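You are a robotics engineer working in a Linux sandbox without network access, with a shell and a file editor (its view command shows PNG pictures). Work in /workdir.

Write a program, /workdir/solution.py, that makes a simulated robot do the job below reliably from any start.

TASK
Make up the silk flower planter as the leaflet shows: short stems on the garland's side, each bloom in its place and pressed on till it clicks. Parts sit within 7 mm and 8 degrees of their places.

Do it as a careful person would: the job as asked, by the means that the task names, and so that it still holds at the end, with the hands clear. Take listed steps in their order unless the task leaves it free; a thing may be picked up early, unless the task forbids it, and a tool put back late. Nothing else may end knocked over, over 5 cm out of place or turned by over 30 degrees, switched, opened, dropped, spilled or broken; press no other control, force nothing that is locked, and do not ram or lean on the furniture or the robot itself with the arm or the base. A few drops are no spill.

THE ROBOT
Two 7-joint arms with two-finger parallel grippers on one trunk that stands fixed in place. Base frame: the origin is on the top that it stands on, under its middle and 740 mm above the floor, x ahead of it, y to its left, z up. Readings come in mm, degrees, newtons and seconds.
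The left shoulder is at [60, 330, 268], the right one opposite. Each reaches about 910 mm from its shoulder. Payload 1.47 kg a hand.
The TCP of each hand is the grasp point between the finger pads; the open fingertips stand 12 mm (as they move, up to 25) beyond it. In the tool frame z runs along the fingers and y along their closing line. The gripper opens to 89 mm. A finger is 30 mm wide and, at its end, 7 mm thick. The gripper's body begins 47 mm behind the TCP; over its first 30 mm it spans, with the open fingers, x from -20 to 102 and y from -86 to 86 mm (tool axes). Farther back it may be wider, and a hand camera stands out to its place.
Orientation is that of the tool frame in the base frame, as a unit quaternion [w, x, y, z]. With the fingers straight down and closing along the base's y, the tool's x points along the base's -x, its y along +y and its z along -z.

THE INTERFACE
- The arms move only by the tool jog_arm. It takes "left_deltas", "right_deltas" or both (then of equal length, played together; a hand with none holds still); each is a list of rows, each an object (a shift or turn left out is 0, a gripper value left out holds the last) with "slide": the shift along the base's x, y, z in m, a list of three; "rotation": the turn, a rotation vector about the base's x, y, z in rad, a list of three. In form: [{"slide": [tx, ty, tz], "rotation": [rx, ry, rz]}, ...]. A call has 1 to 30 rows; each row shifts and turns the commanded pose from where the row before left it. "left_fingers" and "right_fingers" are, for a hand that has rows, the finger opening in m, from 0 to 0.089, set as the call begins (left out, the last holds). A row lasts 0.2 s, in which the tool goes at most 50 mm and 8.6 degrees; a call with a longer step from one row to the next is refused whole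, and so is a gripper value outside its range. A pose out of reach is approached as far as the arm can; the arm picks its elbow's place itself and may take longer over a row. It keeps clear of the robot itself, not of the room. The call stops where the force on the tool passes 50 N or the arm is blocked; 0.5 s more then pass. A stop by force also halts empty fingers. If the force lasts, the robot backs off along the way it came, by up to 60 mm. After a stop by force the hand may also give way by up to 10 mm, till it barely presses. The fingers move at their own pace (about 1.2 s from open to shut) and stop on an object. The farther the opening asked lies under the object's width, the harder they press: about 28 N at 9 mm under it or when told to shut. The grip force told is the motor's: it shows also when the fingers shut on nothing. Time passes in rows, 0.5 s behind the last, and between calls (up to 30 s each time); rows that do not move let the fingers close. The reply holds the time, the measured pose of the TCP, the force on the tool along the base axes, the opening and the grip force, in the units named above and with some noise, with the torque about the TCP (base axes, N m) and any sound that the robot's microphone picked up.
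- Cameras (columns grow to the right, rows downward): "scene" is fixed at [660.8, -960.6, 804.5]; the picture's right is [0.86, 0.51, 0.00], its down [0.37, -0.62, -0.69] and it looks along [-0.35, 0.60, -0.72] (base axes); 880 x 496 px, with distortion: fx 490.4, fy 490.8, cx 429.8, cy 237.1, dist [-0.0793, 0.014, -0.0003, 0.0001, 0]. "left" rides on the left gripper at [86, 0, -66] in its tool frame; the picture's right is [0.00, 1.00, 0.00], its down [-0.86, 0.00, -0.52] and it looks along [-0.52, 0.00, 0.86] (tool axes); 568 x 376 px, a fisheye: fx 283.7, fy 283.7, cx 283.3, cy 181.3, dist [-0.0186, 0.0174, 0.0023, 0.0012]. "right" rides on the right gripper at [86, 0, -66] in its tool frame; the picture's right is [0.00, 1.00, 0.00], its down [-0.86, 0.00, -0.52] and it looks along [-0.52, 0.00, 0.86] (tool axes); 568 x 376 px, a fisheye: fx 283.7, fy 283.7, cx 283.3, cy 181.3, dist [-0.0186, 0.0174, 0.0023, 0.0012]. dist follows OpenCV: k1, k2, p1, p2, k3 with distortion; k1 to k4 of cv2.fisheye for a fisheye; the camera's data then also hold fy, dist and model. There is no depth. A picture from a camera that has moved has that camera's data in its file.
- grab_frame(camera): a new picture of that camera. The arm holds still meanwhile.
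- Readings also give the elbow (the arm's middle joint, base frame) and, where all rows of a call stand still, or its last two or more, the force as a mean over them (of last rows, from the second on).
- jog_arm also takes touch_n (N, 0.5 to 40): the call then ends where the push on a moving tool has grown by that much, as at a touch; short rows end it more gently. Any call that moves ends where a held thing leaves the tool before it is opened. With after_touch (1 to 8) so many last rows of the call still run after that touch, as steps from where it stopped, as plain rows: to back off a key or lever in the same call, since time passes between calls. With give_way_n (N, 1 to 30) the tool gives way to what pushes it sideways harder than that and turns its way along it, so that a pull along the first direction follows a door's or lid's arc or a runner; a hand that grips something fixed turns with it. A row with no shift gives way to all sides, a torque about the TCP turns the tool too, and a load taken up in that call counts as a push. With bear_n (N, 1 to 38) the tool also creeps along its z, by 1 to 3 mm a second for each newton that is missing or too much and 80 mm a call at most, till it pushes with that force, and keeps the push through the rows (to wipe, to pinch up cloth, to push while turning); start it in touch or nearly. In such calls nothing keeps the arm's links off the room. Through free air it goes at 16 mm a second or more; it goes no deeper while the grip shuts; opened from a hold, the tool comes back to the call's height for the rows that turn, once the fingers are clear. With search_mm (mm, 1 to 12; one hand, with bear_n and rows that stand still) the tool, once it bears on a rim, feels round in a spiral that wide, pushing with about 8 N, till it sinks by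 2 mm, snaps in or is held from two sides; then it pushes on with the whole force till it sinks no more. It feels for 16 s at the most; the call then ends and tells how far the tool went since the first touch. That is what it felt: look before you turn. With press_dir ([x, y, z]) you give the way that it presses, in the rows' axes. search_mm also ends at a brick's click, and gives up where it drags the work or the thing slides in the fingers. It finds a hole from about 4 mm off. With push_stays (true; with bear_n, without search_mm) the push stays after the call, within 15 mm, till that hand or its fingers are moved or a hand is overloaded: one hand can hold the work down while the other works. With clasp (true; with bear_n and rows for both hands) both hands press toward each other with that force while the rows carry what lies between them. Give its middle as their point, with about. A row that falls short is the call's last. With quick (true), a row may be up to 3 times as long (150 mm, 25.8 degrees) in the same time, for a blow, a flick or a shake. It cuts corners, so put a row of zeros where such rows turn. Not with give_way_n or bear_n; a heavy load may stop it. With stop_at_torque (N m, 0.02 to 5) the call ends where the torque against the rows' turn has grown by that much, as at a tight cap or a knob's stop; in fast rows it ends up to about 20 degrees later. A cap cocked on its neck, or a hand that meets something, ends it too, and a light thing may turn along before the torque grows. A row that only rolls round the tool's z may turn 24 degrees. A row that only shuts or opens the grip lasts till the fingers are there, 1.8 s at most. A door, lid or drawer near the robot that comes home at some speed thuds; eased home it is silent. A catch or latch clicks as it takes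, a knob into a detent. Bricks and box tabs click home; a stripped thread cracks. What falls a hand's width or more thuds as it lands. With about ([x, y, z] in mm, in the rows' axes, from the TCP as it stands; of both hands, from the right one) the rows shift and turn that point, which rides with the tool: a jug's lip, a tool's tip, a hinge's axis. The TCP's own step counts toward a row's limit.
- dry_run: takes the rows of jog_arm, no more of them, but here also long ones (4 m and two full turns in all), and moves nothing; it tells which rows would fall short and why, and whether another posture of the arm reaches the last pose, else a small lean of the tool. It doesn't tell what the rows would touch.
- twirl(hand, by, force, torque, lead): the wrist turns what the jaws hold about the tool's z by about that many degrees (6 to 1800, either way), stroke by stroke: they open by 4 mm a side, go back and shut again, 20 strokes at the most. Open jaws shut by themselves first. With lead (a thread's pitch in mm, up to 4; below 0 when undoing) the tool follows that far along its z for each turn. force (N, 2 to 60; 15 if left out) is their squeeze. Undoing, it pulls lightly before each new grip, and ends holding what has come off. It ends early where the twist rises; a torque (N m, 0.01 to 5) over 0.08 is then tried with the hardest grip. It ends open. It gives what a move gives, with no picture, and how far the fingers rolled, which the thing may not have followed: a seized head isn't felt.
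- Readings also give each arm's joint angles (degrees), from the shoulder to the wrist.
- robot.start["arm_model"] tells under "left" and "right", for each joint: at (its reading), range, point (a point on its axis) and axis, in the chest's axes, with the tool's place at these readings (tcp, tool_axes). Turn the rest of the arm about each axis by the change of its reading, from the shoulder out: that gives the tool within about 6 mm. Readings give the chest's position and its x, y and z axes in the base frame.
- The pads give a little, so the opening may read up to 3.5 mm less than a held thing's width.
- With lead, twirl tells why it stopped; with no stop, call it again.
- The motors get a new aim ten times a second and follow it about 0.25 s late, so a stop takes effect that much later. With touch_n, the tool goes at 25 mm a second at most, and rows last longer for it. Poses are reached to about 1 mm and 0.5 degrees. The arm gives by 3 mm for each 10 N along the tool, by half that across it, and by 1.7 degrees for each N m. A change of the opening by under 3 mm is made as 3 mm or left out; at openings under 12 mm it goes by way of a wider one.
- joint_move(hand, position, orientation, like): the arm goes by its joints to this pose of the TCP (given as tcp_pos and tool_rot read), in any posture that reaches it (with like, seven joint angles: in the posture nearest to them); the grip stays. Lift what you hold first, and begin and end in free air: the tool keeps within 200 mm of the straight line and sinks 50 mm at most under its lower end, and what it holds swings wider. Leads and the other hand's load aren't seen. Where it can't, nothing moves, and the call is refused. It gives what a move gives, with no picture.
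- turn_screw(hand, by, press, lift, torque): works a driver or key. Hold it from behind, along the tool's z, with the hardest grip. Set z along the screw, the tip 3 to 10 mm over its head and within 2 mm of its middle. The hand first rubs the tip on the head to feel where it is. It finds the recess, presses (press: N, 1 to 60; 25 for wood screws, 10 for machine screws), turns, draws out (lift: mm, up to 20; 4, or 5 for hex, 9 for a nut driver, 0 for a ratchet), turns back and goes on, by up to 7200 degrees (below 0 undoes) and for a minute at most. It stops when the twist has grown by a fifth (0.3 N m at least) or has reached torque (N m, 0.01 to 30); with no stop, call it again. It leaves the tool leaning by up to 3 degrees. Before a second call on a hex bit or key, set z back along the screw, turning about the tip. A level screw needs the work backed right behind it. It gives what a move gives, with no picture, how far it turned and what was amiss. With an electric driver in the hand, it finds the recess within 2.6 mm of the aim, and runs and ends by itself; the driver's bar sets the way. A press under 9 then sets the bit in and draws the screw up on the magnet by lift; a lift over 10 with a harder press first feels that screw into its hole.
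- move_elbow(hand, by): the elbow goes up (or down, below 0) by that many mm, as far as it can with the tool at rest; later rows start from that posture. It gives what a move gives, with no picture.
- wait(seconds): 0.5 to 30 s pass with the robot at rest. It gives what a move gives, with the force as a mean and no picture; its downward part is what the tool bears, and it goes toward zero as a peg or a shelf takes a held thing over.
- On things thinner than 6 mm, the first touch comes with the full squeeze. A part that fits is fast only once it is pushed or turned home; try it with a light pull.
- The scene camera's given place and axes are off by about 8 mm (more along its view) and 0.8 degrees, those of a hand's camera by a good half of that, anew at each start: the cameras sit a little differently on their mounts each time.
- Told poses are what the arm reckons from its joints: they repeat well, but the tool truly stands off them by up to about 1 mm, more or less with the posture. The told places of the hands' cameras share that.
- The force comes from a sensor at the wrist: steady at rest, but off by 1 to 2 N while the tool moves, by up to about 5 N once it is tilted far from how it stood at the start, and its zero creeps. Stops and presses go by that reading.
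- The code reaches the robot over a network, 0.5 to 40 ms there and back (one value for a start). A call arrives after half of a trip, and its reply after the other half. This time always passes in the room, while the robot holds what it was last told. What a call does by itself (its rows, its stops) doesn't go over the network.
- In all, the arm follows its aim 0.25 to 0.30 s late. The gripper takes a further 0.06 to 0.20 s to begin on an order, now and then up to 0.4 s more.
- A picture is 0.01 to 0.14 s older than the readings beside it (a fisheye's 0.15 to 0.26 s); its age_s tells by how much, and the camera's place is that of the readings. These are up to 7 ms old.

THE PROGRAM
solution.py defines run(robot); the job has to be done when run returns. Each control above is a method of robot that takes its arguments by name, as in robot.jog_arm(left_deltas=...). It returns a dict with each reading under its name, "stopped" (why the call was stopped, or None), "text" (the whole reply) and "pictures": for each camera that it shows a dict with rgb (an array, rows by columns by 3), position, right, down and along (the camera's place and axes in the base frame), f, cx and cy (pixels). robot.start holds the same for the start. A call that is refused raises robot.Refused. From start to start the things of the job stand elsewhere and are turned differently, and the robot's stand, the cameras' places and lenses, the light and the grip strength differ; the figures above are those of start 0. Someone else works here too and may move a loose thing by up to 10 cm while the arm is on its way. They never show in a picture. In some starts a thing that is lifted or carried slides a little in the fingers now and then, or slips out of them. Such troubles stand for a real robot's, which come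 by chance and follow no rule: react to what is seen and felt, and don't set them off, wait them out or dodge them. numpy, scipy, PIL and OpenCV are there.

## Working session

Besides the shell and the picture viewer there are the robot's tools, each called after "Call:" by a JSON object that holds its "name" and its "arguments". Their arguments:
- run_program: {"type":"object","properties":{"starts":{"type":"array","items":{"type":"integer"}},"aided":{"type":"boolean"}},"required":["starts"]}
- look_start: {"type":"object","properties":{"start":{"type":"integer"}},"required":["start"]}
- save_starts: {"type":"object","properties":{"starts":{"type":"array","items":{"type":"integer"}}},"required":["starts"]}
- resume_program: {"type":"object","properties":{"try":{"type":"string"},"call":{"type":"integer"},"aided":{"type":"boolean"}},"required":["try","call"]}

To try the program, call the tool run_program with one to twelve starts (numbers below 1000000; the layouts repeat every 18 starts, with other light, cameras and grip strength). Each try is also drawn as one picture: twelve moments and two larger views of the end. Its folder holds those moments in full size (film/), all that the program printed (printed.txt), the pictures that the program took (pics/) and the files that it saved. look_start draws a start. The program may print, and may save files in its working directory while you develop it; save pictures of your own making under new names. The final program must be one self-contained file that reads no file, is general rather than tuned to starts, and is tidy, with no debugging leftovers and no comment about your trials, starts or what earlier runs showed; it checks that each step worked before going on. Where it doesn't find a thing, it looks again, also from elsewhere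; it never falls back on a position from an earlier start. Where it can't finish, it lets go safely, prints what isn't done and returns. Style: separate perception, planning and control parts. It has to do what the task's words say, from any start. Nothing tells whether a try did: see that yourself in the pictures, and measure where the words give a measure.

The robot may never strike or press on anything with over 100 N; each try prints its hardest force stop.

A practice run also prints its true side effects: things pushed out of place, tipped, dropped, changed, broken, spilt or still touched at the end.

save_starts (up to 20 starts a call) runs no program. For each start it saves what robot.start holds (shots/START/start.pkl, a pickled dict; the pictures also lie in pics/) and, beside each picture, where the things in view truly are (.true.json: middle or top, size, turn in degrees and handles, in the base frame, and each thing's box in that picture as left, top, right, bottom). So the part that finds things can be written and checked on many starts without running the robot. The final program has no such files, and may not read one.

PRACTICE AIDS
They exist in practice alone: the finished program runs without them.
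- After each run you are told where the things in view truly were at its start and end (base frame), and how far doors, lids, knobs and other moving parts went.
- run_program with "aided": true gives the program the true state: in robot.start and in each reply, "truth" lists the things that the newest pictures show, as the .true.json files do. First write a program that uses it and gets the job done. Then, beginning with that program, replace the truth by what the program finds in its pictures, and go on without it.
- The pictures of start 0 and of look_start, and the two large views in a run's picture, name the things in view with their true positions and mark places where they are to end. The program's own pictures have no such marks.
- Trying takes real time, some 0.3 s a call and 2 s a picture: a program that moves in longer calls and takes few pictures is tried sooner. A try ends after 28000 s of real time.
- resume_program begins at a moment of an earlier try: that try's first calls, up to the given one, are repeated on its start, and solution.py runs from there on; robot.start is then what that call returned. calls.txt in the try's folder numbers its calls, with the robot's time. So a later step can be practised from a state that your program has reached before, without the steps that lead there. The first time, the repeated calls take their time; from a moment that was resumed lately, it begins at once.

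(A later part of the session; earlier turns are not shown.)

```bash
cd /workdir && cat src/s_job.py
```

```text
WIDTHS = {"holder": (52, 59), "long": (3.5, 11), "short": (3.5, 11), **dict.fromkeys(BLOOMS, (34, 49))}
SAFE_HEIGHT = 325.0
HEXAGONS = np.vstack([np.zeros(3), heading(np.array([0, 180, 60, 240, 120, 300])),
                      1.73 * heading(np.array([30, 210, 330, 150, 90, 270])), 2 * heading(np.array([0, 180]))])


class Job:
    """The leaflet's steps. One hand works while the other waits; after any trouble the table is looked over anew."""
    MOST_TROUBLES, MOST_MOVES = 14, 45

    def __init__(self, robot):
        self.rig = Rig(robot)
        self.scene = self.hand = self.hold = None
        self.surveyed, self.way_back = False, []
        self.calibrated, self.refined = set(), set()

    # ---- The whole job

    def run(self):
        troubles, in_doubt = 0, True
        for _ in range(self.MOST_MOVES):
            try:
                if in_doubt:
                    self.recover()
                    self.survey()
                    in_doubt = False
                if self.scene.open_steps():
                    self.advance()
                else:
                    self.check_result()
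                    break
            except (Trouble, self.rig.robot.Refused) as trouble:
                print(f"Trouble: {trouble}.")
                in_doubt, troubles = True, troubles + 1
                if troubles > self.MOST_TROUBLES:
                    break
        self.finish()

    def advance(self):
        """Do the next thing that the leaflet asks for, or prepare it."""
        scene, step = self.scene, self.scene.open_steps()[0]
        if scene.seated and not scene.garland_known:
            return self.find_garland()
        if scene.seated and not scene.mounted:
            for hand in (other(self.hand), self.hand):
                self.refine_camera(hand)
        shoulder = self.rig.arms[self.nearest_hand()].shoulder
        hole = max(step, key=lambda hole: norm(scene.place(hole, step[hole]).middle - shoulder))
        plan = self.pick(self.planner().next_move(step[hole], scene.place(hole, step[hole])))
        if plan is None:
            return
        if not plan.mounting:
            self.set_down([plan.place])
        elif step[hole] == "holder":
            self.seat_holder(plan)
        elif step[hole] in STEM_LENGTH:
            self.plant_stem(plan, hole)
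        else:
            self.press_bloom(plan, hole)

    def check_result(self):
        """Look the finished planter over from both ends of its front."""
        self.use(self.nearest_hand())
        middle = self.scene.holder.pose.out((0, 0, 150))
        views = self.inspect(middle, 270, 45, bearing(self.scene.holder.pose.R[:, 1]))
        for key in self.scene.mounted:
            if presence(self.scene.standing(*key), views, self.scene.walls()) < 0:
                raise Trouble(f"{name(self.scene.mounted[key])} is not at hole {key[0]}")

    def finish(self):
        try:
            self.recover()
            if self.scene and self.hand:
                self.park(self.hand)
        except (Trouble, self.rig.robot.Refused) as trouble:
            print(f"The hand stays where it is: {trouble}.")
        steps = self.scene.open_steps() if self.scene else STEPS
        print("Not done: " + ", ".join(kind for step in steps for kind in step.values()) if steps else "The planter is made up.")

    def recover(self):
        """Draw back into free air and set down what is still held."""
        rig, hand = self.rig, self.hand
        if hand is None:
            return
        if rig.loads[hand] and not self.holding():
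            rig.loads[hand] = None
            rig.fingers(hand, self.hold.opening)
        while self.way_back:
            rig.feel(hand, self.way_back.pop(), 15.0)
        if rig.loads[hand]:
            held = rig.loads[hand].placed(rig.pose(hand))
            self.set_down(resting_places(self.scene, held, rig.arms[hand].shoulder))

    # ---- Arms

    def room(self):
        if self.surveyed:
            return self.scene.room() + [TABLE_TOP]
        return [self.scene.table.wall(), TABLE_TOP, Unexplored(self.scene.table, [arm.shoulder for arm in self.rig.arms.values()])]

    def space(self):
        return self.rig.space(self.hand, self.room())

    def nearest_hand(self):
        table = self.scene.table
        work = self.scene.crates["planter"].middle if "planter" in self.scene.crates else table.frame.out([*(table.low + table.high) / 2, 0])
        return min(HANDS, key=lambda hand: norm(self.rig.arms[hand].shoulder - work))

    def planner(self):
        """A planner that counts on the working arm making way for the other."""
        rig, stations = self.rig, {}
        for hand in (self.nearest_hand(), other(self.nearest_hand())):
            rest = rig.solids(other(hand))[:None if hand == self.hand else 1]
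            stations[hand] = Space(rig.arms[hand], hand_spheres(50), [], CAMERA_POLE + rest), rig.joints(hand)
        return Planner(self.scene, stations)

    def park(self, hand):
        table, space = self.scene.table, self.rig.space(hand, self.room())
        middle = table.frame.into(self.rig.arms[self.nearest_hand()].shoulder)[0]
        work = Box(table.frame, (middle - 420, table.low[1] + 140, 0), (middle + 420, table.high[1] - 150, 600))
        self.rig.travel(space, parking(space, self.rig.joints(hand), work))

    def use(self, hand):
        if hand != self.hand:
            self.hand = hand
            self.park(other(hand))

    def holding(self):
        low, high = WIDTHS[self.rig.loads[self.hand].kind]
        return low < self.rig.opening(self.hand) < high and self.rig.state[self.hand + "_grip_force"] > 5

    # ---- Looking

    def inspect(self, target, distance, slant, yaw, sides=(-1, 1), near=None):
        """Close pictures of a point from either side of a yaw, in postures like the one given."""
        rig, views = self.rig, []
        for side in sides:
            space = self.space()
            poses, costs = viewpoints(target, distance, slant, yaw, side, [view.pose.p for view in views])
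            found = best_posture(space, rig.joints(self.hand) if near is None else near, poses, costs)
            if found:
                rig.travel(space, found[1])
                views.append(rig.photo(self.hand))
        if not views:
            raise Trouble("no free place is found to look from")
        return views

    def survey(self):
        """Look the table over from above, with more pictures and with the other hand as long as something is missing."""
        rig = self.rig
        overview = rig.photo("scene")
        if self.scene is None:
            feet = [Turned(level(arm.shoulder), UP, [(0, 75), (300, 75)]) for arm in rig.arms.values()]
            self.scene = Scene(find_table(overview), CAMERA_POLE + feet)
        scene = self.scene
        for hand in HANDS:
            self.rise(hand)
        self.surveyed = False
        coverage, views = Coverage(spots_to_survey(overview, scene.table, [arm.shoulder for arm in rig.arms.values()])), []
        near = self.nearest_hand()
        for hand, most in ((near, 9), (other(near), 4), (near, 6), (other(near), 5)):
            self.use(hand)
            views += self.sweep(coverage, most)
            if hand not in self.calibrated:
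                views += self.calibrate(views)
            scene.take_stock([view for view in views if any(view.camera is rig.cameras[known] for known in self.calibrated)])
            if not scene.unseen():
                break
            coverage.wanted += 1
        needed = ["holder", "planter"] + [kind for step in scene.open_steps()[:1] for kind in step.values()]
        if any(kind not in [thing.kind for thing in [*scene.crates.values(), *scene.loose]] for kind in needed):
            raise Trouble("not found: " + ", ".join(scene.unseen()))
        self.surveyed = True

    def rise(self, hand):
        """Bring a hand up over whatever may stand on the table."""
        rig = self.rig
        space = rig.space(hand, (self.scene.room() if self.scene.crates else [self.scene.table.wall()]) + [TABLE_TOP])
        pose = rig.pose(hand)
        lack = SAFE_HEIGHT - 12 - (pose.out(space.tool_spheres[:, :3])[:, 2] - space.tool_spheres[:, 3]).min()
        if lack > 0 and lack < 60 and follow(space, rig.joints(hand), [pose.shifted(lack * UP)]) is not None:
            rig.glide(hand, pose.shifted(lack * UP))
        elif lack > 0:
            poses = [looking(level(pose.p) + shift + 440 * UP, 0, 25, yaw) for yaw in range(0, 360, 45) for shift in 90 * HEXAGONS[:7]]
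            found = best_posture(space, rig.joints(hand), poses)
            if found:
                rig.travel(space, found[1])

    def sweep(self, coverage, most):
        rig, hand = self.rig, self.hand
        rig.fingers(hand, WIDE_OPEN)
        views = [rig.photo(hand)]
        coverage.add(views[0])
        for _ in range(most):
            posture = coverage.next_posture(self.space(), rig.joints(hand), views[0])
            if posture is None:
                break
            rig.travel(self.space(), posture)
            views.append(rig.photo(hand))
            coverage.add(views[-1])
        return views

    def calibrate(self, views):
        """Learn how the hand's camera sits from pictures of the holder's holes; returns the pictures taken for it."""
        camera = self.rig.cameras[self.hand]
        for view in views:
            view.renew()
        floor = PLANTER_FLOOR if self.scene.seated else 0.0
        holder = self.scene.holder if self.surveyed else find_crate("holder", views, self.scene.table, floor=floor, least=0.5)
        if holder is None:
            return []
        top, yaw = holder.pose.out((0, 0, SIZES["holder"][2])), bearing(holder.pose.R[:, 1])
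        close = [view for turned in (0, 120, 240) for view in self.inspect(top, 210 if self.surveyed else 330, 20, yaw + turned, sides=(0,))]
        own = [view for view in views if view.camera is camera] + close
        for reach in (18, 5):
            holder, count = fit_holes(holder, own, [camera], reach)
            for view in own:
                view.renew()
        if count >= 8:
            self.calibrated.add(self.hand)
        if self.surveyed:
            self.scene.confirm(close, top)
        return close

    def refine_camera(self, hand):
        """Calibrate from close by, once, if that hand can get there."""
        if hand not in self.refined and norm(level(self.scene.holder.middle - self.rig.arms[hand].shoulder)) < 820:
            self.use(hand)
            self.calibrate(self.scene.views)
            self.refined.add(hand)

    def find_garland(self):
        self.use(self.nearest_hand())
        planter, views = self.scene.crates["planter"], []
        shoulder = self.rig.arms[self.hand].shoulder
        for side, along in itertools.product((1, -1), (0, 1)):
            inward = planter.pose.R[:, 1] * np.sign(planter.pose.R[:, 1] @ (planter.middle - shoulder)) * side
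            views += self.inspect(planter.middle - 38 * inward, 210, 52, bearing(inward), sides=(along,))
            self.scene.confirm(views[-1:], planter.middle)
            self.scene.turn_to_garland(views)
            if self.scene.garland_known:
                return
        raise Trouble("the garland is not seen on either side")

    # ---- Picking

    def pick(self, plan):
        """Look closely at the thing, plan anew, and take it up. Returns the plan that is followed, if one is left."""
        rig, scene, hand = self.rig, self.scene, plan.hand
        self.refine_camera(hand)
        self.use(hand)
        views = self.inspect(plan.thing.middle, 200, self.slant_for(plan.thing), yaw_of(plan.pick.goal), near=plan.pick.posture)
        scene.confirm(views, plan.thing.middle)
        thing = scene.restudy(plan.thing, views)
        plan = self.planner().transfer(hand, thing, plan.place, plan.mounting)
        if plan is None:
            return None
        self.hold, visit = plan.hold, plan.pick
        rig.fingers(hand, self.hold.opening)
        rig.travel(self.space(), visit.posture)
        view = rig.photo(hand)
        scene.confirm([view], thing.middle)
        self.way_back = [visit.aside]
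        self.grip(visit.goal, thing)
        rig.loads[hand] = thing.placed(rig.pose(hand).inverse())
        scene.remove(thing)
        self.way_back = [visit.aloft, visit.above]
        self.withdraw()
        if not self.holding():
            raise Trouble(f"{name(thing)} did not come along")
        return plan

    @staticmethod
    def slant_for(thing):
        return 20 if thing.kind == "holder" else 55 if thing.kind in BLOOMS or thing.lean < 45 else 28

    def grip(self, goal, thing):
        rig, hand = self.rig, self.hand
        short = rig.feel(hand, goal, 5.0, creep=8)
        if short > 3.5 or rig.pose(hand).gap(goal)[0] > 4.5:
            raise Trouble(f"the fingers came to a stop {short:.0f} mm short of {name(thing)}")
        if rig.state["stopped"]:
            rig.shift(hand, 1.5 * UP)
        low, high = WIDTHS[thing.kind]
        width = rig.fingers(hand, self.hold.squeeze)
        if not low < width < high or rig.state[hand + "_grip_force"] < 5:
            rig.fingers(hand, self.hold.opening)
            raise Trouble(f"the fingers closed to {width:.0f} mm on {name(thing)}")

    def withdraw(self):
        while self.way_back:
            self.rig.glide(self.hand, self.way_back.pop(), touch=12.0)

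    # ---- Putting

    def check_load(self, view):
        """Take in how the load lies in the fingers now."""
        rig, hand = self.rig, self.hand
        load = self.holding() and study_load(rig.loads[hand], view)
        if not load:
            raise Trouble(f"{name(rig.loads[hand])} is not seen in the hand")
        rig.loads[hand] = load
        self.hold = replace(self.hold, load=load)

    def bring(self, places):
        """Carry the load to just above the first of the places that the arm can reach.

        Returns that place, the visit, and a picture from there."""
        rig, hand = self.rig, self.hand
        for place in places:
            space = self.space()
            visit = best_visit(space, rig.joints(hand), put_visits(self.scene.room(), self.hold, place), picking=False)
            if visit:
                rig.travel(space, visit.posture)
                self.way_back = [visit.aloft]
                rig.glide(hand, visit.above)
                view = rig.photo(hand)
                self.check_load(view)
                self.scene.confirm([view], place.middle)
                return place, visit, view
        raise Trouble(f"{name(rig.loads[hand])} can't be brought to its place as it is held")

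    def aim(self, visit, place):
        """The tool pose, like the visit's, at which the load as it lies now is let go at the place."""
        held = self.rig.loads[self.hand].placed(visit.goal)
        goal = held.motion_to(drop_point(self.hold, place)) * visit.goal
        distance, angle = goal.gap(visit.goal)
        if distance > 14 or angle > 10:
            raise Trouble(f"{name(place)} has shifted in the hand")
        return goal

    def let_go(self, visit):
        rig, hand = self.rig, self.hand
        rig.fingers(hand, self.hold.opening)
        rig.loads[hand] = None
        self.way_back = [rig.pose(hand).shifted(visit.aside.p - visit.goal.p)]
        self.withdraw()

    def probe(self, goal, depth, spacing, touch):
        """Lower the load past a rim that lies so far above the goal. Where it meets the rim, try beside.

        Returns the goal as far aside as it went in."""
        rig, hand = self.rig, self.hand
        for offset in spacing * HEXAGONS @ turn(UP, yaw_of(goal)).T:
            aim = goal.shifted(offset)
            rig.glide(hand, aim.shifted((depth + 4) * UP))
            if rig.feel(hand, aim.shifted((depth - 7) * UP), touch, creep=11) < 2.5:
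                return aim
            rig.shift(hand, (aim.p[2] + depth + 4 - rig.pose(hand).p[2]) * UP)
        raise Trouble(f"{name(rig.loads[hand])} does not go in")

    def sink(self, goal, touch, leeway):
        """Lower the load to the goal or till it bears, which must be within the leeway."""
        short = self.rig.feel(self.hand, goal, touch, creep=8)
        if short > leeway:
            raise Trouble(f"{name(self.rig.loads[self.hand])} sticks {short:.0f} mm above its place")

    def seat_holder(self, plan):
        scene, planter = self.scene, self.scene.crates["planter"]
        views = self.inspect(planter.middle + 26 * UP, 250, 25, yaw_of(plan.put.goal), near=plan.put.posture)
        scene.confirm(views, planter.middle)
        self.check_load(views[-1])
        scene.add(fit_rim(planter, views))
        place, visit, _ = self.bring([scene.place(None, "holder")])
        goal = self.enter_planter(self.aim(visit, place), place)
        self.sink(goal.shifted(-1.5 * UP), 8.0, 5.0)
        holder = self.rig.loads[self.hand].placed(self.rig.pose(self.hand)).pose
        scene.add(Crate("planter", upright(level(holder.p), bearing(holder.R[:, 0]))))
        scene.add(scene.place(None, "holder"))
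        self.let_go(visit)

    def enter_planter(self, goal, place):
        """Dip a corner of the holder in, bring it up against the end wall and then the side wall, and level it.

        Returns the goal as far aside as the walls turned out to be."""
        rig, hand = self.rig, self.hand
        entry = best_entry(rig.space(hand, self.room(), hand_spheres(rig.opening(hand))), rig.joints(hand), goal, place)
        leans, offset, stroke = entry.leans(), entry.first_offset(), entry.STANDOFF + entry.PLAY + 2.5
        rig.glide(hand, entry.pose(leans[0], offset + (entry.DIP + 6) * UP))
        self.sink(entry.pose(leans[0], offset), 4.0, 2.5)
        for wall, lean, then in zip((entry.end, entry.side), leans, leans[1:]):
            short = rig.feel(hand, entry.pose(lean, offset + stroke * wall), 4.0, creep=stroke)
            offset = offset + (stroke - short + entry.DIP * (lean @ UP) @ wall - entry.PLAY) * wall
            rig.glide(hand, entry.pose(then, offset))
        return goal.shifted(level(offset))

    def plant_stem(self, plan, hole):
        scene, kind = self.scene, plan.thing.kind
        top = scene.holder.pose.out(HOLES[hole])
        views = self.inspect(top, 200, 28, yaw_of(plan.put.goal), near=plan.put.posture)
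        scene.confirm(views, top)
        self.check_load(views[-1])
        scene.restudy_holder(views)
        place, visit, view = self.bring([scene.place(hole, kind)])
        depth = sunk(drop_point(self.hold, place))
        self.sink(self.probe(self.aim(visit, place), depth, 3.5, 3.5), 4.0, max(depth - 14, 3))
        scene.mount(hole, place)
        self.let_go(visit)
        self.check_stem(hole, visit)

    def check_stem(self, hole, visit):
        """Make sure that a stem has sunk to the bottom of its hole."""
        scene, kind = self.scene, stem_for(hole)
        place = scene.place(hole, kind)
        views = self.inspect(place.at(place.length - 45), 190, 60, yaw_of(visit.goal))
        stem, share, _ = best_stem(place.middle, UP, views, scene.walls(), [kind])
        if share < 0.25 or norm(stem.tip - place.tip) > 6:
            del scene.mounted[hole, kind]
            raise Trouble(f"{name(place)} does not stand at the bottom of hole {hole}")
        scene.mount(hole, stem)

    def press_bloom(self, plan, hole):
        rig, scene, hand, kind = self.rig, self.scene, self.hand, plan.thing.kind
        tip = scene.standing(hole, stem_for(hole)).tip
        views = self.inspect(tip - 15 * UP, 170, 58, yaw_of(plan.put.goal), near=plan.put.posture)
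        scene.confirm(views, tip)
        self.check_load(views[-1])
        scene.restudy_stem(hole, views)
        _, visit, view = self.bring([scene.place(hole, kind)])
        scene.restudy_stem(hole, views + [view.bare()] * 3)
        place = scene.place(hole, kind)
        idle = rig.force(hand)
        self.press(self.probe(self.aim(visit, place), sunk(place), 2.5, 3.0), idle)
        scene.mount(hole, place)
        self.let_go(visit)

    def press(self, goal, idle):
        """Push the bloom straight down, bit by bit, till it clicks; then take the push off."""
        rig, hand = self.rig, self.hand
        start = asked = rig.pose(hand).p
        try:
            while not rig.heard("snap"):
                here = rig.pose(hand).p
                if norm(rig.force(hand) - idle) > 42 or here[2] < goal.p[2] - 9:
                    raise Trouble(f"{name(rig.loads[hand])} does not click")
                step = 0.7 * level(start - here) - 1.2 * UP
                rig.shift(hand, step)
                asked = asked + step
        finally:
            if not rig.state["stopped"]:
                rig.shift(hand, rig.pose(hand).p - asked)

    def set_down(self, places):
        """Put the load on the table."""
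        rig, hand = self.rig, self.hand
        place, visit, _ = self.bring(places)
        self.sink(self.aim(visit, place).shifted(-1.0 * UP), 3.5, 14.0)
        self.scene.add(place)
        self.let_go(visit)


def yaw_of(tool):
    """The way that the hand's camera faces, seen from above."""
    return bearing(tool.R[:, 1]) - 90


def run(robot):
    Job(robot).run()
```

```bash
cd /workdir && cat src/r_rig.py src/l_body.py src/m_world.py src/n_route.py
```

```text
# ======================================================================================
# Control
# ======================================================================================

WIDE_OPEN = 88.0


def other(hand):
    return HANDS[1 - HANDS.index(hand)]


class Rig:
    """The robot's readings, cameras and plain moves."""

    def __init__(self, robot):
        self.robot, self.state = robot, robot.start
        self.arms = {hand: Arm(hand, self.state["arm_model"][hand], self.state["chest position"]) for hand in HANDS}
        self.cameras = {name: Camera() for name in ("scene", *HANDS)}
        self.loads = dict.fromkeys(HANDS)

    def joints(self, hand):
        return np.array(self.state[hand + "_joint angles"], float)

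    def pose(self, hand):
        return Pose(self.state[hand + "_tcp_pos"], Rotation.from_quat(np.roll(self.state[hand + "_tool_rot"], -1)).as_matrix())

    def opening(self, hand):
        return float(np.clip(self.state[hand + "_grip_width"], 0, 89))

    def force(self, hand):
        return np.array(self.state[hand + "_force"], float)

    def heard(self, sound):
        return any(sound in line for line in self.state["text"].splitlines() if "heard" in line)

    def tool_spheres(self, hand):
        load = self.loads[hand]
        return np.vstack([hand_spheres(self.opening(hand))] + ([load.spheres()] if load else []))

    def solids(self, hand, berth=25.0):
        return self.arms[hand].solids(self.joints(hand), self.tool_spheres(hand), berth)

    def space(self, hand, room, tool_spheres=None):
        tool_spheres = self.tool_spheres(hand) if tool_spheres is None else tool_spheres
        return Space(self.arms[hand], tool_spheres, room, CAMERA_POLE + self.solids(other(hand)))

    def photo(self, camera):
        self.state = self.robot.wait(seconds=0.5)
        picture = self.robot.grab_frame(camera=camera)["pictures"][camera]
        spheres, grippers = [POLE_SPHERES], {}
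        for hand in HANDS:
            *links, _ = self.solids(hand, berth=0)
            grippers[hand] = placed_spheres(hand_spheres(self.opening(hand)), self.pose(hand)) + [0, 0, 0, 1]
            spheres += [np.column_stack([balls.centres, balls.radii + 6]) for balls in links]
            spheres += [grippers[hand], self.arms[hand].flange]
            if self.loads[hand]:
                spheres.append(placed_spheres(self.loads[hand].spheres(), self.pose(hand)) + [0, 0, 0, 2])
        tool = self.pose(camera) if camera in HANDS else None
        return View(picture, self.cameras[camera], np.vstack(spheres), tool, grippers.get(camera))

    def travel(self, space, goal):
        """Go by the joints to a posture, round whatever is in the way."""
        hand = space.arm.hand
        for _ in range(4):
            path = route(space, self.joints(hand), goal)
            if path is None:
                break
            if all(self._swing(space.arm, corner, corner is path[-1]) for corner in path):
                return
        raise Trouble(f"the {hand} arm finds no free way")

    def _swing(self, arm, goal, last):
        """One straight line of the joints, in steps that the arm accepts. False if it takes a posture of its own."""
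        start = self.joints(arm.hand)
        stops = list(np.linspace(goal, start, int(effort(start, goal) / 55) + 2)[:-1])
        while stops:
            q = stops[-1]
            if not self._joint_move(arm, q):
                if effort(start, q) > 8:
                    stops.append((start + q) / 2)
                    continue
                self.glide(arm.hand, arm.pose(q))
            start = stops.pop()
            planned, taken = arm.link_centres(*arm.links([q, self.joints(arm.hand)]))[:, arm.link_of >= 3]
            if norm(planned - taken).max() > 60 and (stops or not last):
                return False
        return True

    def _joint_move(self, arm, q):
        pose = arm.pose(q)
        try:
            self.state = self.robot.joint_move(
                hand=arm.hand, position=pose.p.tolist(), like=q.tolist(),
                orientation=np.roll(Rotation.from_matrix(pose.R).as_quat(), 1).tolist())
        except self.robot.Refused:
            return False
        if self.state["stopped"]:
            raise Trouble(f"the {arm.hand} arm was stopped on its way: {self.state['stopped']}")
        return True

    def jog(self, hand, rows, **options):
        self.state = self.robot.jog_arm(**{hand + "_deltas": rows}, **options)
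        return self.state["stopped"]

    def feel(self, hand, goal, touch, creep=0.0):
        """Go in a straight line, slowly over the last mm, till something pushes back. Returns how far the goal still is."""
        start = self.pose(hand)
        distance, angle = start.gap(goal)
        slow = np.linspace(min(creep, distance), 0, int(min(creep, distance) / 1.5) + 2 if creep else 1)
        brisk = np.linspace(distance, slow[0], int(max((distance - slow[0]) / 20, angle / 6)) + 2)
        shares = -np.diff(np.concatenate([brisk, slow[1:]])) / max(distance, 1e-6)
        turns = np.where(np.arange(len(shares)) < len(brisk) - 1, 1 / (len(brisk) - 1), 0)
        spin = Rotation.from_matrix(goal.R @ start.R.T).as_rotvec()
        rows = [{"slide": (share * (goal.p - start.p) / 1000).tolist(), "rotation": (part * spin).tolist()}
                for share, part in zip(shares, turns)]
        stopped = self.jog(hand, rows, touch_n=touch)
        if stopped and "as was asked" not in stopped:
            raise Trouble(f"the {hand} arm was stopped: {stopped}")
        return (goal.p - self.pose(hand).p) @ unit(goal.p - start.p)

    def glide(self, hand, goal, touch=8.0):
        """Go in a straight line through what should be free air."""
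        for _ in range(2):
            self.feel(hand, goal, touch)
            distance, angle = self.pose(hand).gap(goal)
            if self.state["stopped"] or distance < 2.5 and angle < 2:
                break
        if distance > 4 or angle > 3:
            raise Trouble(f"the {hand} hand came to a stop {distance:.0f} mm from its aim")

    def shift(self, hand, by):
        """A plain short move, which may press on something."""
        stopped = self.jog(hand, [{"slide": (np.asarray(by) / 1000).tolist()}])
        if stopped:
            raise Trouble(f"the {hand} arm was stopped: {stopped}")

    def fingers(self, hand, opening):
        self.jog(hand, [{"slide": [0, 0, 0]}], **{hand + "_fingers": opening / 1000})
        return self.opening(hand)


def mirrored(spheres, signs):
    return np.vstack([spheres, spheres * [*signs, 1]])


# The right arm's foot and first six links, from the shoulder, with all joints at 0. The left is its mirror image.
LINK_SPHERES = [
    beads((0, 0, -250, 52), (0, 0, -130, 50)),
    beads((0, 0, -90, 50), (0, 0, 0, 52)),
    beads((0, 82, 0, 54), (0, 78, 85, 48), (0, 0, 110, 50), (0, 0, 170, 47)),
    beads((0, 0, 205, 47), (52, 0, 293, 52)),
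    beads((52, -82, 293, 52), (-20, -75, 355, 46), (-25, 0, 385, 46), (-25, 0, 440, 44)),
    beads((-25, 0, 470, 43), (-25, -50, 530, 38), (-25, -58, 635, 42)),
    beads((-25, 12, 635, 44), (-101, 0, 630, 44), (-101, 0, 700, 41)),
]
BACK_OF_HAND = np.vstack([
    beads((0, 0, -175, 40), (0, 0, -150, 39)),
    mirrored(beads((0, 16, -125, 37), (2, 22, -95, 31), (4, 28, -70, 26)), (1, -1, 1)),
    beads((4, -40, -59, 13), (4, 40, -59, 13), spacing=1.6),
    mirrored(beads((-10, -40, -56, 11), (-10, 40, -56, 11), spacing=1.3) - [4, 0, 0, 0], (-1, 1, 1)) + [4, 0, 0, 0],
    mirrored(beads((-45, 7, -110, 17), (-45, 7, -92, 17), spacing=1.2), (1, -1, 1)),
    beads((42, 0, -118, 9), (76, 0, -94, 9), spacing=1.6),
    [(91, 0, -81, 20), (0, -44, -166, 12), (0, 44, -166, 12)],
])
FINGER_HALF_WIDTH = 15.5


def fingertip(opening):
    """How far the fingertips stand beyond the TCP."""
    return np.sqrt(55.0 ** 2 - (opening / 2 - 9) ** 2) - 30


def hand_spheres(opening):
    """The gripper at this opening as spheres in the tool frame."""
    y, tip = opening / 2, fingertip(opening)
    pad = [(x, y + 3.3, tip - z, 3.5) for x in np.linspace(-12.3, 12.3, 5) for z in np.linspace(3.3, 36, 6)]
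    crank = np.interp(opening, (0, 44, 89), (44, 62, 78)), np.interp(opening, (0, 8, 44, 89), (-43, -45, -51, -70))
    finger = np.vstack([
        pad,
        [(x, y + thick, tip - 0.3, 0.3) for x in (0.3 - FINGER_HALF_WIDTH, FINGER_HALF_WIDTH - 0.3) for thick in (0.3, 6.2)],
        beads((0, y + 6, tip - 15, 8), (0, y + 6, tip - 36, 8), spacing=1.3),
        mirrored(beads((7, y + 11, tip - 45, 8), (7, 20, -75, 8), spacing=2.0)[:3], (-1, 1, 1)),
        beads((0, y + 19, tip - 53, 8), (0, *crank, 8), (0, 46, crank[1] - 14, 8), spacing=9),
        [(0, (y + 19 + crank[0]) / 2, (tip - 53 + crank[1]) / 2, 8)],
    ])
    return np.vstack([BACK_OF_HAND, mirrored(finger, (1, -1, 1))])


class Unexplored:
    """All that might stand on the table before it has been looked at. Nothing tall stands at the arms' feet."""

    def __init__(self, table, feet):
        self.table, self.feet = table, level(feet)
        self.bounds = np.array([-2000, -2000, 0]), np.array([2000, 2000, 275])

    def distance(self, points):
        top = np.interp(cdist(level(points), self.feet).min(1), (170, 260), (150, 275))
        return np.where(self.table.holds(points, -40), points[:, 2] - top, FAR)


TABLE_TOP = Box(Pose(), (-2000, -2000, -300), (2000, 2000, 0))
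CAMERA_POLE = [Turned((-12, 0, 0), UP, [(0, 52), (105, 52), (150, 30), (640, 30), (650, 100), (950, 100)]),
               Box(Pose(), (-115, -28, 85), (48, 28, 115))]
POLE_SPHERES = np.vstack([beads((-12, 0, 10, 62), (-12, 0, 100, 58)), beads((-12, 0, 140, 36), (-12, 0, 650, 36)),
                          beads((-100, 0, 100, 32), (25, 0, 100, 32))])


def carried(spheres, R, t):
    """Centres of these spheres for each of many turns and shifts."""
    return spheres[:, :3] @ R.transpose(0, 2, 1) + t[:, None]


class Arm(Kinematics):
    """An arm's joints together with its shape. It doesn't lean far back, nor straighten its elbow or wrist."""
    LEAST = (-180, -72, -180, 33, -180, 6, -180)

    def __init__(self, hand, model, chest):
        super().__init__(model, chest)
        side = 1 if hand == "right" else -1
        self.hand, self.low = hand, np.maximum(self.low, self.LEAST)
        self.shape = [spheres * [1, side, 1, 1] + [*self.shoulder, 0] for spheres in LINK_SPHERES]
        self.link_of = np.concatenate([[k] * len(spheres) for k, spheres in enumerate(self.shape)])
        self.link_radii = np.concatenate([spheres[:, 3] for spheres in self.shape])
        self.flange = np.array([[*(level(self.shoulder) + 45 * heading(yaw)), 28] for yaw in range(0, 360, 30)])

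    def link_centres(self, R, t):
        return np.concatenate([carried(spheres, R[:, k], t[:, k]) for k, spheres in enumerate(self.shape)], 1)

    def solids(self, q, tool_spheres, berth=0.0):
        """The arm at rest as an obstacle, from its foot out; all but the foot is thicker by the berth."""
        centres = self.link_centres(*self.links(q))[0]
        links = np.column_stack([centres, self.link_radii + berth * (self.link_of >= 2)])
        tool = placed_spheres(tool_spheres, self.pose(q)) + [0, 0, 0, berth]
        return [Balls(links[self.link_of < 2]), Balls(links[(self.link_of >= 2) & (self.link_of < 5)]),
                Balls(links[self.link_of >= 5]), Balls(tool)]


class Space:
    """Where one arm may go, with its gripper and load as given, among the solids of the room and the robot."""
    LINK_GAP, ROBOT_GAP, SELF_GAP, JOINT_GAP = 22.0, 22.0, 6.0, 7.0

    def __init__(self, arm, tool_spheres, room, robot):
        self.arm, self.tool_spheres, self.room, self.robot = arm, tool_spheres, room, robot

    def among(self, room):
        return Space(self.arm, self.tool_spheres, room, self.robot)

    def tool_gap(self, p, R):
        """The gap between the room and the gripper with its load, for many poses."""
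        return clearance(self.room, carried(self.tool_spheres, R, p), self.tool_spheres[:, 3]).min(1)

    def arm_slack(self, q):
        """What is left of the safety gaps that concern the links and the robot itself."""
        arm = self.arm
        R, t = arm.links(q)
        p, tool_R = arm.tool_poses(R, t)
        links, radii = arm.link_centres(R, t), arm.link_radii
        moving = arm.link_of >= 2
        bulky = self.tool_spheres[(self.tool_spheres[:, 3] > 7.5)][::2]
        tool = carried(bulky, tool_R, p)
        slack = [clearance(self.room, links[:, moving], radii[moving]).min(1) - self.LINK_GAP,
                 clearance(self.robot, links[:, moving], radii[moving]).min(1) - self.ROBOT_GAP,
                 clearance(self.robot, tool, bulky[:, 3]).min(1) - self.ROBOT_GAP + 10,
                 3 * (arm.room(q) - self.JOINT_GAP)]
        for near, far, far_radii, gap in (
                (arm.link_of <= 3, tool, bulky[:, 3], self.ROBOT_GAP),
                (arm.link_of == 4, tool, bulky[:, 3], self.SELF_GAP),
                (arm.link_of == 5, tool[:, bulky[:, 2] > -140], bulky[bulky[:, 2] > -140, 3], self.SELF_GAP),
                (arm.link_of <= 2, links[:, arm.link_of >= 5], radii[arm.link_of >= 5], self.SELF_GAP + 8),
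                (arm.link_of <= 1, links[:, arm.link_of == 4], radii[arm.link_of == 4], self.SELF_GAP + 8)):
            a = links[:, near]
            square = (a * a).sum(-1)[:, :, None] + (far * far).sum(-1)[:, None] - 2 * a @ far.transpose(0, 2, 1)
            slack.append((np.sqrt(np.maximum(square, 0)) - radii[near, None] - far_radii).min((1, 2)) - gap)
        return np.min(slack, 0)

    def slack(self, q, gap):
        """Above 0 where the postures are free, with this gap round the gripper."""
        q = np.atleast_2d(q)
        return np.minimum(self.arm_slack(q), self.tool_gap(*self.arm.tool_poses(*self.arm.links(q))) - gap)


JOINT_WEIGHT = np.array([1.0, 1.0, 0.8, 0.8, 0.55, 0.55, 0.3])
TRAVEL_GAP = 22.0


def effort(a, b):
    return norm((a - b) * JOINT_WEIGHT)


def strain(q):
    """How far postures are from an easy one: elbow up, joints well inside their ranges and out of line."""
    q = np.atleast_2d(q)
    return (0.5 * np.abs(q[:, 2]) + 0.25 * np.abs(q[:, 4]) + np.maximum(np.abs(q[:, 1]) - 65, 0)
            + 1.5 * np.maximum(np.abs(q[:, [0, 2, 4, 6]]) - 145, 0).sum(1)
            + 2.0 * np.maximum(55 - q[:, 3], 0) + 1.5 * np.maximum(np.abs(q[:, 5] - 90) - 60, 0))


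def seed_postures(arm, p, count):
    """Rough postures from which to solve for each of the places p; count for each."""
    p = np.repeat(p, count, 0)
    way = np.degrees(np.arctan2(*(p - arm.shoulder)[:, [1, 0]].T)) * arm.axes[0][2]
    seeds = RANDOM.normal([0, 0, 0, 110, 0, 70, 0], [30, 25, 35, 20, 60, 45, 100], (len(p), 7))
    seeds[:, 0] += way
    return np.clip(seeds, arm.low + 10, arm.high - 10)


def postures(space, poses, count=10, near=None):
    """Free postures for the poses, as (index of the pose, joints, slack)."""
    p, R = np.array([pose.p for pose in poses]), np.array([pose.R for pose in poses])
    seeds = seed_postures(space.arm, p, count)
    if near is not None:
        seeds[::count] = near
    index = np.repeat(np.arange(len(poses)), count)
    q, solved = space.arm.solve(p[index], R[index], seeds, steps=24, centring=0.25)
    index, q = index[solved], q[solved]
    slack = space.arm_slack(q) if len(q) else np.zeros(0)
    return index[slack > 0], q[slack > 0], slack[slack > 0]


def follow(space, q, poses):
    """The postures that straight moves through the poses lead to from q, or None where they are not free."""
    here, path = space.arm.pose(q), [q]
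    for pose in poses:
        distance, angle = here.gap(pose)
        for share in np.linspace(0, 1, int(max(distance / 30, angle / 10)) + 2)[1:]:
            step = here.toward(pose, share)
            q, solved = space.arm.solve(step.p, step.R, path[-1][None], steps=8)
            if not solved[0] or np.abs(q[0] - path[-1]).max() > 28:
                return None
            path.append(q[0])
        here = pose
    path = np.array(path)
    return path if space.arm_slack(path).min() > min(-4, space.arm_slack(path[:1])[0] - 2) else None


def route(space, start, goal):
    """Postures to pass, each in a straight line of the joints, from start to goal; None if none is found."""
    ends = np.array([start, goal])
    lack = np.maximum(1.0 - space.slack(ends, TRAVEL_GAP), 0)
    if lack[1] > TRAVEL_GAP + 6:
        return None

    def free(a, b):
        """The share of the way from a to b that is free. Near the ends, the gaps may be as small as there."""
        q = np.linspace(a, b, int(effort(a, b) / 1.2) + 2)
        pardon = np.max([lack[k] * np.clip(1.15 - effort(q, ends[k]) / 25, 0, 1) for k in (0, 1)], 0)
        for first in range(0, len(q), 24):
            hits = np.flatnonzero(space.slack(q[first:first + 24], TRAVEL_GAP) + pardon[first:first + 24] < 0)
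            if len(hits):
                return max(first + hits[0] - 2, 0) / (len(q) - 1)
        return 1.0

    if free(start, goal) == 1:
        return [goal]
    trees = [[(start, None)], [(goal, None)]]
    for tree in trees:
        pose = space.arm.pose(tree[0][0])
        for rise in (60, 130, 220):
            q, solved = space.arm.solve(pose.p + rise * UP, pose.R, tree[-1][0][None])
            if solved[0] and free(tree[-1][0], q[0]) == 1:
                tree.append((q[0], tree[-1]))

    def grow(tree, target):
        parent = min(tree, key=lambda node: effort(node[0], target))
        share = free(parent[0], target)
        if share == 1 or share * effort(parent[0], target) > 4:
            tree.append((parent[0] + share * (target - parent[0]), parent))
            return tree[-1], share == 1
        return None, False

    def trail(node):
        return [] if node is None else trail(node[1]) + [node[0]]

    for attempt in range(400):
        side = attempt % 2
        if attempt < 2:
            node = trees[side][-1]
        else:
            blend = start + RANDOM.random() * (goal - start)
            spread = min(20 + attempt / 3, 70) / JOINT_WEIGHT ** 0.7
            node, _ = grow(trees[side], np.clip(RANDOM.normal(blend, spread), space.arm.low, space.arm.high))
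        if node is None:
            continue
        other, joined = grow(trees[1 - side], node[0])
        if joined:
            a, b = (node, other) if side == 0 else (other, node)
            return shortened(trail(a) + trail(b)[::-1][1:], free)[1:]
    return None


def shortened(path, free):
    for _ in range(2):
        kept = [path[0]]
        at = 0
        while at < len(path) - 1:
            at = next((k for k in range(len(path) - 1, at + 1, -1) if free(path[at], path[k]) == 1), at + 1)
            kept.append(path[at])
        for k in range(1, len(kept) - 1):
            for share in (0.6, 0.3):
                nearer = kept[k] + share * ((kept[k - 1] + kept[k + 1]) / 2 - kept[k])
                if free(kept[k - 1], nearer) == 1 and free(nearer, kept[k + 1]) == 1:
                    kept[k] = nearer
                    break
        path = kept
    return path
```

```bash
cd /workdir && cat src/f_scene.py src/e_find.py
```

```text
@dataclass
class Scene:
    """What is known of the things on the table. Mounted parts are kept by (hole, kind), in the holder's frame."""
    table: Table
    fixtures: list
    crates: dict = field(default_factory=dict)
    loose: list = field(default_factory=list)
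    mounted: dict = field(default_factory=dict)
    views: list = field(default_factory=list)
    garland_known: bool = False

    @property
    def holder(self):
        return self.crates["holder"]

    @property
    def seated(self):
        return "holder" in self.crates and self.holder.seated

    def things(self):
        return [*self.crates.values(), *self.loose, *(self.standing(*key) for key in self.mounted)]

    def room(self, without=()):
        """The solids that stand on the table, and the wall."""
        return [self.table.wall()] + [solid for thing in self.things() if thing not in without for solid in thing.solids()]

    def walls(self, without=None):
        return [wall for crate in self.crates.values() if crate is not without for wall in crate.walls()]

    def ground(self, point):
        """The height of the top under a point."""
        boxes = [crate.box for kind, crate in self.crates.items() if kind in ("block", "board", "holder")]
        tops = [box.bounds[1][2] for box in boxes if box.distance(np.array([*point[:2], box.pose.p[2]])) < 0]
        return max(tops, default=0.0)

    def standing(self, hole, kind):
        return self.mounted[hole, kind].placed(self.holder.pose)

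    def place(self, hole, kind):
        """Where a part belongs."""
        if kind == "holder":
            return Crate(kind, self.crates["planter"].pose.shifted(PLANTER_FLOOR * UP))
        if kind in STEM_LENGTH:
            return Part(kind, self.holder.pose.out(HOLES[hole] - HOLE_DEPTH * UP), UP)
        return Part(kind, self.standing(hole, stem_for(hole)).tip - (PIN + 1) * UP, UP)

    def open_steps(self):
        """For each of the leaflet's steps that isn't done, the parts still wanted, by hole."""
        steps = [{hole: kind for hole, kind in step.items() if not ((hole, kind) in self.mounted or kind == "holder" and self.seated)}
                 for step in STEPS]
        return [step for step in steps if step]

    def wanted(self):
        return Counter(kind for step in self.open_steps() for kind in step.values() if kind != "holder")

    def unseen(self):
        """The kinds of things that should be on the table and have not been found."""
        crates = [kind for kind in ("holder", "planter", "leaflet", "block", "board") if kind not in self.crates]
        return crates + list((self.wanted() - Counter(part.kind for part in self.loose)).elements())

    def add(self, thing):
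        if isinstance(thing, Crate):
            self.crates[thing.kind] = thing
        else:
            self.loose.append(thing)

    def remove(self, thing):
        if isinstance(thing, Crate):
            del self.crates[thing.kind]
        else:
            self.loose.remove(thing)

    def mount(self, hole, part):
        self.mounted[hole, part.kind] = part.placed(self.holder.pose.inverse())

    def take_stock(self, views):
        """Find everything afresh in pictures of the whole table."""
        self.views = views
        self._find_crates(views)
        if self.seated:
            for hole, kind in list(self.mounted):
                if presence(self.standing(hole, kind), views, self.walls()) < -0.2:
                    del self.mounted[hole, kind]
        standing = [solid for key in self.mounted for solid in self.standing(*key).solids()] if self.seated else []
        hull = Hull(views, self.table, self.crates.values(), self.fixtures + standing)
        self.loose = []
        for part in find_stems(hull) + [bloom for kind in BLOOMS for bloom in find_blooms(hull, kind)]:
            if not self._adopt(part) and sum(part.kind == known.kind for known in self.loose) < self.wanted()[part.kind]:
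                self.loose.append(part)

    def _find_crates(self, views):
        holder = find_holder(views, self.table, PLANTER_FLOOR if self.seated else 0.0)
        if holder and self.garland_known:
            holder = self.holder.placed(self.holder.motion_to(holder))
        self.crates = {"holder": holder} if holder else {"holder": self.holder} if self.garland_known else {}
        for kind in ("leaflet", "planter", "block", "board"):
            if kind == "planter" and self.seated:
                crate = holder and Crate(kind, upright(level(holder.pose.p), bearing(holder.pose.R[:, 0])))
            else:
                crate = find_crate(kind, views, self.table, [known.box for known in self.crates.values()])
            if crate:
                self.crates[kind] = fit_rim(crate, views) if kind == "planter" else crate

    def _adopt(self, part):
        """Count a stem as mounted if it stands where one of its kind is wanted."""
        holes = [hole for step in self.open_steps() for hole, kind in step.items() if kind == part.kind]
        for hole in holes if part.is_stem and self.garland_known else []:
            if norm(part.foot - self.place(hole, part.kind).foot) < 5 and part.lean < 5:
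                self.mount(hole, part)
                return True
        return False

    def confirm(self, views, near, reach=260.0):
        """Make sure that the things near a point are still where they were seen."""
        for thing in self.things():
            if norm(thing.middle - near) < reach and thing.kind != "leaflet":
                if presence(thing, views, self.walls(thing)) < (0 if isinstance(thing, Crate) else -0.3):
                    raise Trouble(f"{name(thing)} is no longer where it was seen")

    def restudy(self, thing, views):
        """Place a loose thing anew by close pictures."""
        walls = self.walls(thing)
        if thing.kind == "holder":
            seen, count = fit_holes(thing, views, reach=12, doubt=(10, 10, 3, 1, 1, 5))
            sure = count >= 3
        elif thing.is_stem:
            seen, share, _ = best_stem(thing.middle, thing.axis, views, walls, [thing.kind])
            sure = share > 0.3
        else:
            seen, share = study_bloom(thing, views, walls, self.ground(thing.middle))
            sure = share > 0.3
        if not sure:
            raise Trouble(f"{name(thing)} is not made out from close by")
        self.remove(thing)
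        self.add(seen)
        return seen

    def restudy_holder(self, views):
        """Place the seated holder anew by its empty holes."""
        holder, count = fit_holes(self.holder, views, reach=9, doubt=(3, 3, 1, 0.05, 0.05, 1))
        if count < 2:
            raise Trouble("the holder's holes are not where they were seen")
        self.crates["holder"] = holder

    def restudy_stem(self, hole, views):
        """Place a mounted stem anew; it may lean a little in its hole."""
        stem = self.standing(hole, stem_for(hole))
        stem, share = fit(stem, views, self.walls(), (3, 3, 1.5, 1.5, 1.5, 1e-3), Pose(stem.at(HOLE_DEPTH)), reaches=(8, 4, 2))
        if share < 0.25:
            raise Trouble(f"the stem in hole {hole} is not where it was seen")
        self.mount(hole, stem)

    def turn_to_garland(self, views):
        """Set the holder's -y on the garland's side, if the views tell which that is."""
        planter = Crate("planter", self.holder.placed(self.holder.motion_to(self.crates["planter"])).pose)
        front, back = garland_shares(planter, views, self.walls(self.crates["planter"]))
        self.garland_known = max(np.nan_to_num([front, back])) > 0.05
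        if np.nan_to_num(back) > np.nan_to_num(front):
            self.crates["holder"] = Crate("holder", self.holder.frames()[1])


def stem_for(hole):
    return "long" if hole % 2 else "short"


def name(thing):
    return f"the {thing.kind}" + (" stem" if thing.kind in STEM_LENGTH else " bloom" if thing.kind in BLOOMS else "")


def find_holder(views, table, floor):
    """The holder by its outline and then by its holes, which also tell how high it stands."""
    holder = find_crate("holder", views, table, floor=floor, least=0.6)
    if holder is None:
        return None
    placed, count = fit_holes(holder, views, reach=14, doubt=(10, 10, 10, 2, 2, 5))
    if count < 8:
        return holder
    for height in (0.0, PLANTER_FLOOR):
        if abs(placed.pose.p[2] - height) < 4 and angle_between(placed.pose.R[:, 2], UP) < 3:
            return fit_holes(Crate("holder", upright(level(placed.pose.p) + height * UP, bearing(placed.pose.R[:, 0]))), views)[0]
    return placed


class Hull:
    """The space over the table that no view shows to be empty, colour by colour, apart from what is known."""
    COARSE, FINE = 9.0, 3.0

    def __init__(self, views, table, crates, known):
        self.views, self.table = views, table
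        self.walls = [wall for crate in crates for wall in crate.walls()]
        self.pale = [crate.box for crate in crates if crate.kind in ("planter", "leaflet")]
        self.solids = [solid for crate in crates for solid in crate.solids()] + known
        cells = table.points(self.COARSE, np.arange(self.COARSE / 2, 200, self.COARSE)).reshape(-1, 3)
        self.cells = cells[table.holds(cells, 10)]
        self.classes = shown(views, self.cells, grow=4)

    def _kept(self, points, colours, grow):
        classes = shown(self.views, points, self.walls, grow)
        if colours == WHITE:
            for row, view in zip(classes, self.views):
                eye = view.pose.p
                ground = eye + (points - eye) * (eye[2] / np.maximum(eye[2] - points[:, 2:], 1))
                pale = [np.isfinite(box.crossed(eye, points)) for box in self.pale] + [~self.table.holds(ground, 25)]
                row[np.any(pale, 0) & (row & WHITE > 0)] = 0
        yes, no = votes(classes, colours)
        return points[(yes >= 2) & (yes >= 4 * no + 1)]

    def points(self, colours):
        yes, no = votes(self.classes, colours, TABLE)
        cells = self.cells[(yes >= 2) & (yes > 2 * no)]
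        cells = self._kept(cells[clearance(self.solids, cells, 0.0) > -2], colours, 4)
        points = (cells[:, None] + self.FINE * grid(*[(-1, 0, 1)] * 3).reshape(-1, 3) @ self.table.frame.R.T).reshape(-1, 3)
        return self._kept(points[clearance(self.solids, points, 0.0) > 2.5], colours, 0)


def longest_line(points):
    """A point on, and the way of, the longest unbroken straight row of the points, and that row's points."""
    a = points[RANDOM.integers(len(points), size=4000)]
    b = points[RANDOM.integers(len(points), size=4000)]
    pairs = np.flatnonzero((norm(a - b) > 30) & (norm(a - b) < 170))[:700]
    best = (0, None)
    for start, way in zip(a[pairs], unit(b - a)[pairs]):
        along = (points - start) @ way
        close = (norm(points - start - along[:, None] * way) < 3.5) & (np.abs(along) < 190)
        filled = np.bincount(((along[close] + 190) / 5).astype(int), minlength=77)
        gains = np.cumsum(np.where(filled > 0, 1 + 0.03 * np.minimum(filled, 6), -0.8))
        end = np.argmax(gains - np.minimum.accumulate(gains))
        begin = np.argmin(gains[:end + 1])
        if gains[end] - gains[begin] > best[0]:
            best = gains[end] - gains[begin], close & (along + 190 > 5 * begin + 5) & (along + 190 < 5 * end + 5)
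    return points[best[1]] if best[0] > 11 else None


def stems_on_line(middle, line, views, walls, kinds):
    """The stems along a line whose length and leaves suit the pictures best, each with its worth."""
    options = []
    for way in (line, -line):
        spots = middle + np.arange(-230.0, 230.0)[:, None] * way
        yes, no = votes(shown(views, spots, walls, grow=1), GREEN)
        green = np.cumsum(np.where(spots[:, 2] < -3, -3, (yes - 2 * no) / np.maximum(yes + 2 * no, 2)))
        ring = 9 * heading(np.arange(0, 360, 30.0)) @ axes_from(way, (0.36, 0.48, 0.8)).T
        yes, no = votes(shown(views, spots[:, None] + ring, walls), GREEN)
        leafy = np.cumsum(np.minimum((yes > no).mean(1), 0.4))
        for kind in kinds:
            length = STEM_LENGTH[kind]
            feet = np.arange(int(232 - length), 229)
            ends = feet + int(length)
            floating = np.minimum(spots[feet, 2], spots[ends, 2]) > 42
            worth = (green[ends] - green[feet]) / 124 + (leafy[ends - 42] - leafy[ends - 60]) / 40 - 0.2 * floating
            peaks = np.flatnonzero(worth == ndimage.maximum_filter1d(worth, 13))
            options += [(worth[k], Part(kind, spots[feet[k]], way)) for k in peaks]
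    options.sort(key=lambda option: -option[0])
    return [option for option in options[:5] if option[0] > options[0][0] - 0.3]


def best_stem(middle, line, views, walls, kinds=tuple(STEM_LENGTH)):
    """The stem that fits best along a line, the share of its outline that is seen, and its worth."""
    options = [(*fit(stem, views, walls, reaches=(6, 4, 2)), worth)
               for worth, stem in stems_on_line(middle, line, views, walls, kinds)]
    return max(options, key=lambda option: 1.5 * option[1] + option[2])


def find_stems(hull):
    """The stems, the surest first."""
    points, found = hull.points(GREEN), []
    for _ in range(18):
        row = longest_line(points) if len(points) > 20 else None
        if row is None:
            break
        line = np.linalg.svd(row - row.mean(0), full_matrices=False)[2][0]
        stem, share, worth = best_stem(row.mean(0), line, hull.views, hull.walls)
        taken = clearance([solid for _, seen in found for solid in seen.solids()], stem.probes(), 0.0)
        if share > 0.3 and share + worth > 1.0 and (taken < 3).mean() < 0.45:
            found.append((share, stem))
            points = points[clearance(stem.solids(), points, 0.0) > 4]
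        points = points[cdist(points, row).min(1) > (2 if share > 0.3 else 6)]
    return [stem for _, stem in sorted(found, key=lambda pair: -pair[0])]


SHIFT_ONLY = (10, 10, 15, 1e-3, 1e-3, 1e-3)


def find_blooms(hull, kind):
    """The blooms of one colour."""
    points, blooms = hull.points(COLOURS[kind]), []
    for _ in range(4):
        if len(points) < 250:
            break
        tries = points[RANDOM.integers(len(points), size=200)]
        middle = tries[np.argmax((cdist(tries, points) < 20).sum(1))]
        for _ in range(4):
            middle = points[norm(points - middle) < 26].mean(0)
        bloom, share = fit(Part(kind, middle - BLOOM_WAIST * UP, UP), hull.views, hull.walls, SHIFT_ONLY)
        filled = (norm(points - bloom.middle) < 24).sum() > 350
        if share > 0.4 and filled and all(norm(bloom.middle - seen.middle) > 30 for seen in blooms):
            blooms.append(bloom)
        points = points[norm(points - middle) > 30]
    return blooms


def socket_evidence(middle, axes, views, walls):
    """For each axis that a bloom with this middle may have, how well the views show its socket there."""
    sockets = middle - axes * (BLOOM_WAIST - 4.5)
    probes = sockets[:, None] + 2.5 * grid(*[(-1, 1)] * 3).reshape(-1, 3)
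    evidence = np.zeros(len(axes))
    for view, classes in zip(views, shown(views, probes, walls)):
        sight = unit(probes - view.pose.p)
        beyond = np.maximum(((probes - middle) * sight).sum(-1, keepdims=True), 0)
        bare = norm(probes - beyond * sight - middle) > BLOOM_WIDTH / 2 - 3
        evidence += (np.where(classes & (GREEN | OLIVE) > 0, 1.0, -0.7 * (classes > 0)) * bare).mean(1)
    return evidence


def study_bloom(bloom, views, walls, ground):
    """The bloom with its lean, which its socket gives away, and the share of its outline that is seen.

    One whose waist is as high over the ground as when it stands, and whose socket isn't seen aside, stands."""
    bloom, share = fit(bloom, views, walls, SHIFT_ONLY)
    middle = bloom.middle
    leans = np.array([UP] + [turn(heading(yaw), lean) @ UP for lean in range(12, 100, 12) for yaw in range(0, 360, 12)])
    low = middle[2] - ground < BLOOM_WAIST - 3
    likely = np.exp(-((angle_between(leans, UP) - 52) / 25) ** 2) if low else np.exp(-(angle_between(leans, UP) / 10) ** 2)
    axis = leans[np.argmax(socket_evidence(middle, leans, views, walls) + 0.5 * likely)]
    leaning, leaning_share = fit(Part(bloom.kind, middle - BLOOM_WAIST * axis, axis), views, walls, (5, 5, 5, 8, 8, 8), reaches=(5, 3, 2))
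    if leaning.lean > 9:
        return leaning, leaning_share
    return fit(Part(bloom.kind, leaning.middle - BLOOM_WAIST * UP, UP), views, walls, SHIFT_ONLY, reaches=(3, 2))


def study_load(load, view):
    """The load as the hand's own picture shows it, in the tool frame; None if it isn't there."""
    believed = load.placed(view.tool)
    if load.kind == "holder":
        seen, count = fit_holes(believed, [view.bare()], reach=15, doubt=(8, 0.5, 3, 0.2, 4, 0.2))
        if seen.pose.gap(believed.pose)[1] < 2.2:
            seen, count = fit_holes(believed, [view.bare()], reach=15, doubt=(8, 0.5, 3, 0.2, 0.2, 0.2))
        return seen.placed(view.tool.inverse()) if count >= 2 else None
    along = (np.array([0, 0, fingertip(7) - 8]) - load.foot) @ load.axis
    pivot = view.tool * Pose(load.at(along), axes_from(load.axis, (0, 1, 0)))
    doubt = (0.5, 1.0, 3.0, 3.0, 1.5, 1e-3) if load.is_stem else (1.0, 1.5, 1.5, 3.0, 5.0, 1e-3)
    seen, share = fit(believed, [view.bare()], (), doubt, pivot, reaches=(10, 6, 3, 2))
    return seen.placed(view.tool.inverse()) if share > 0.13 else None
```

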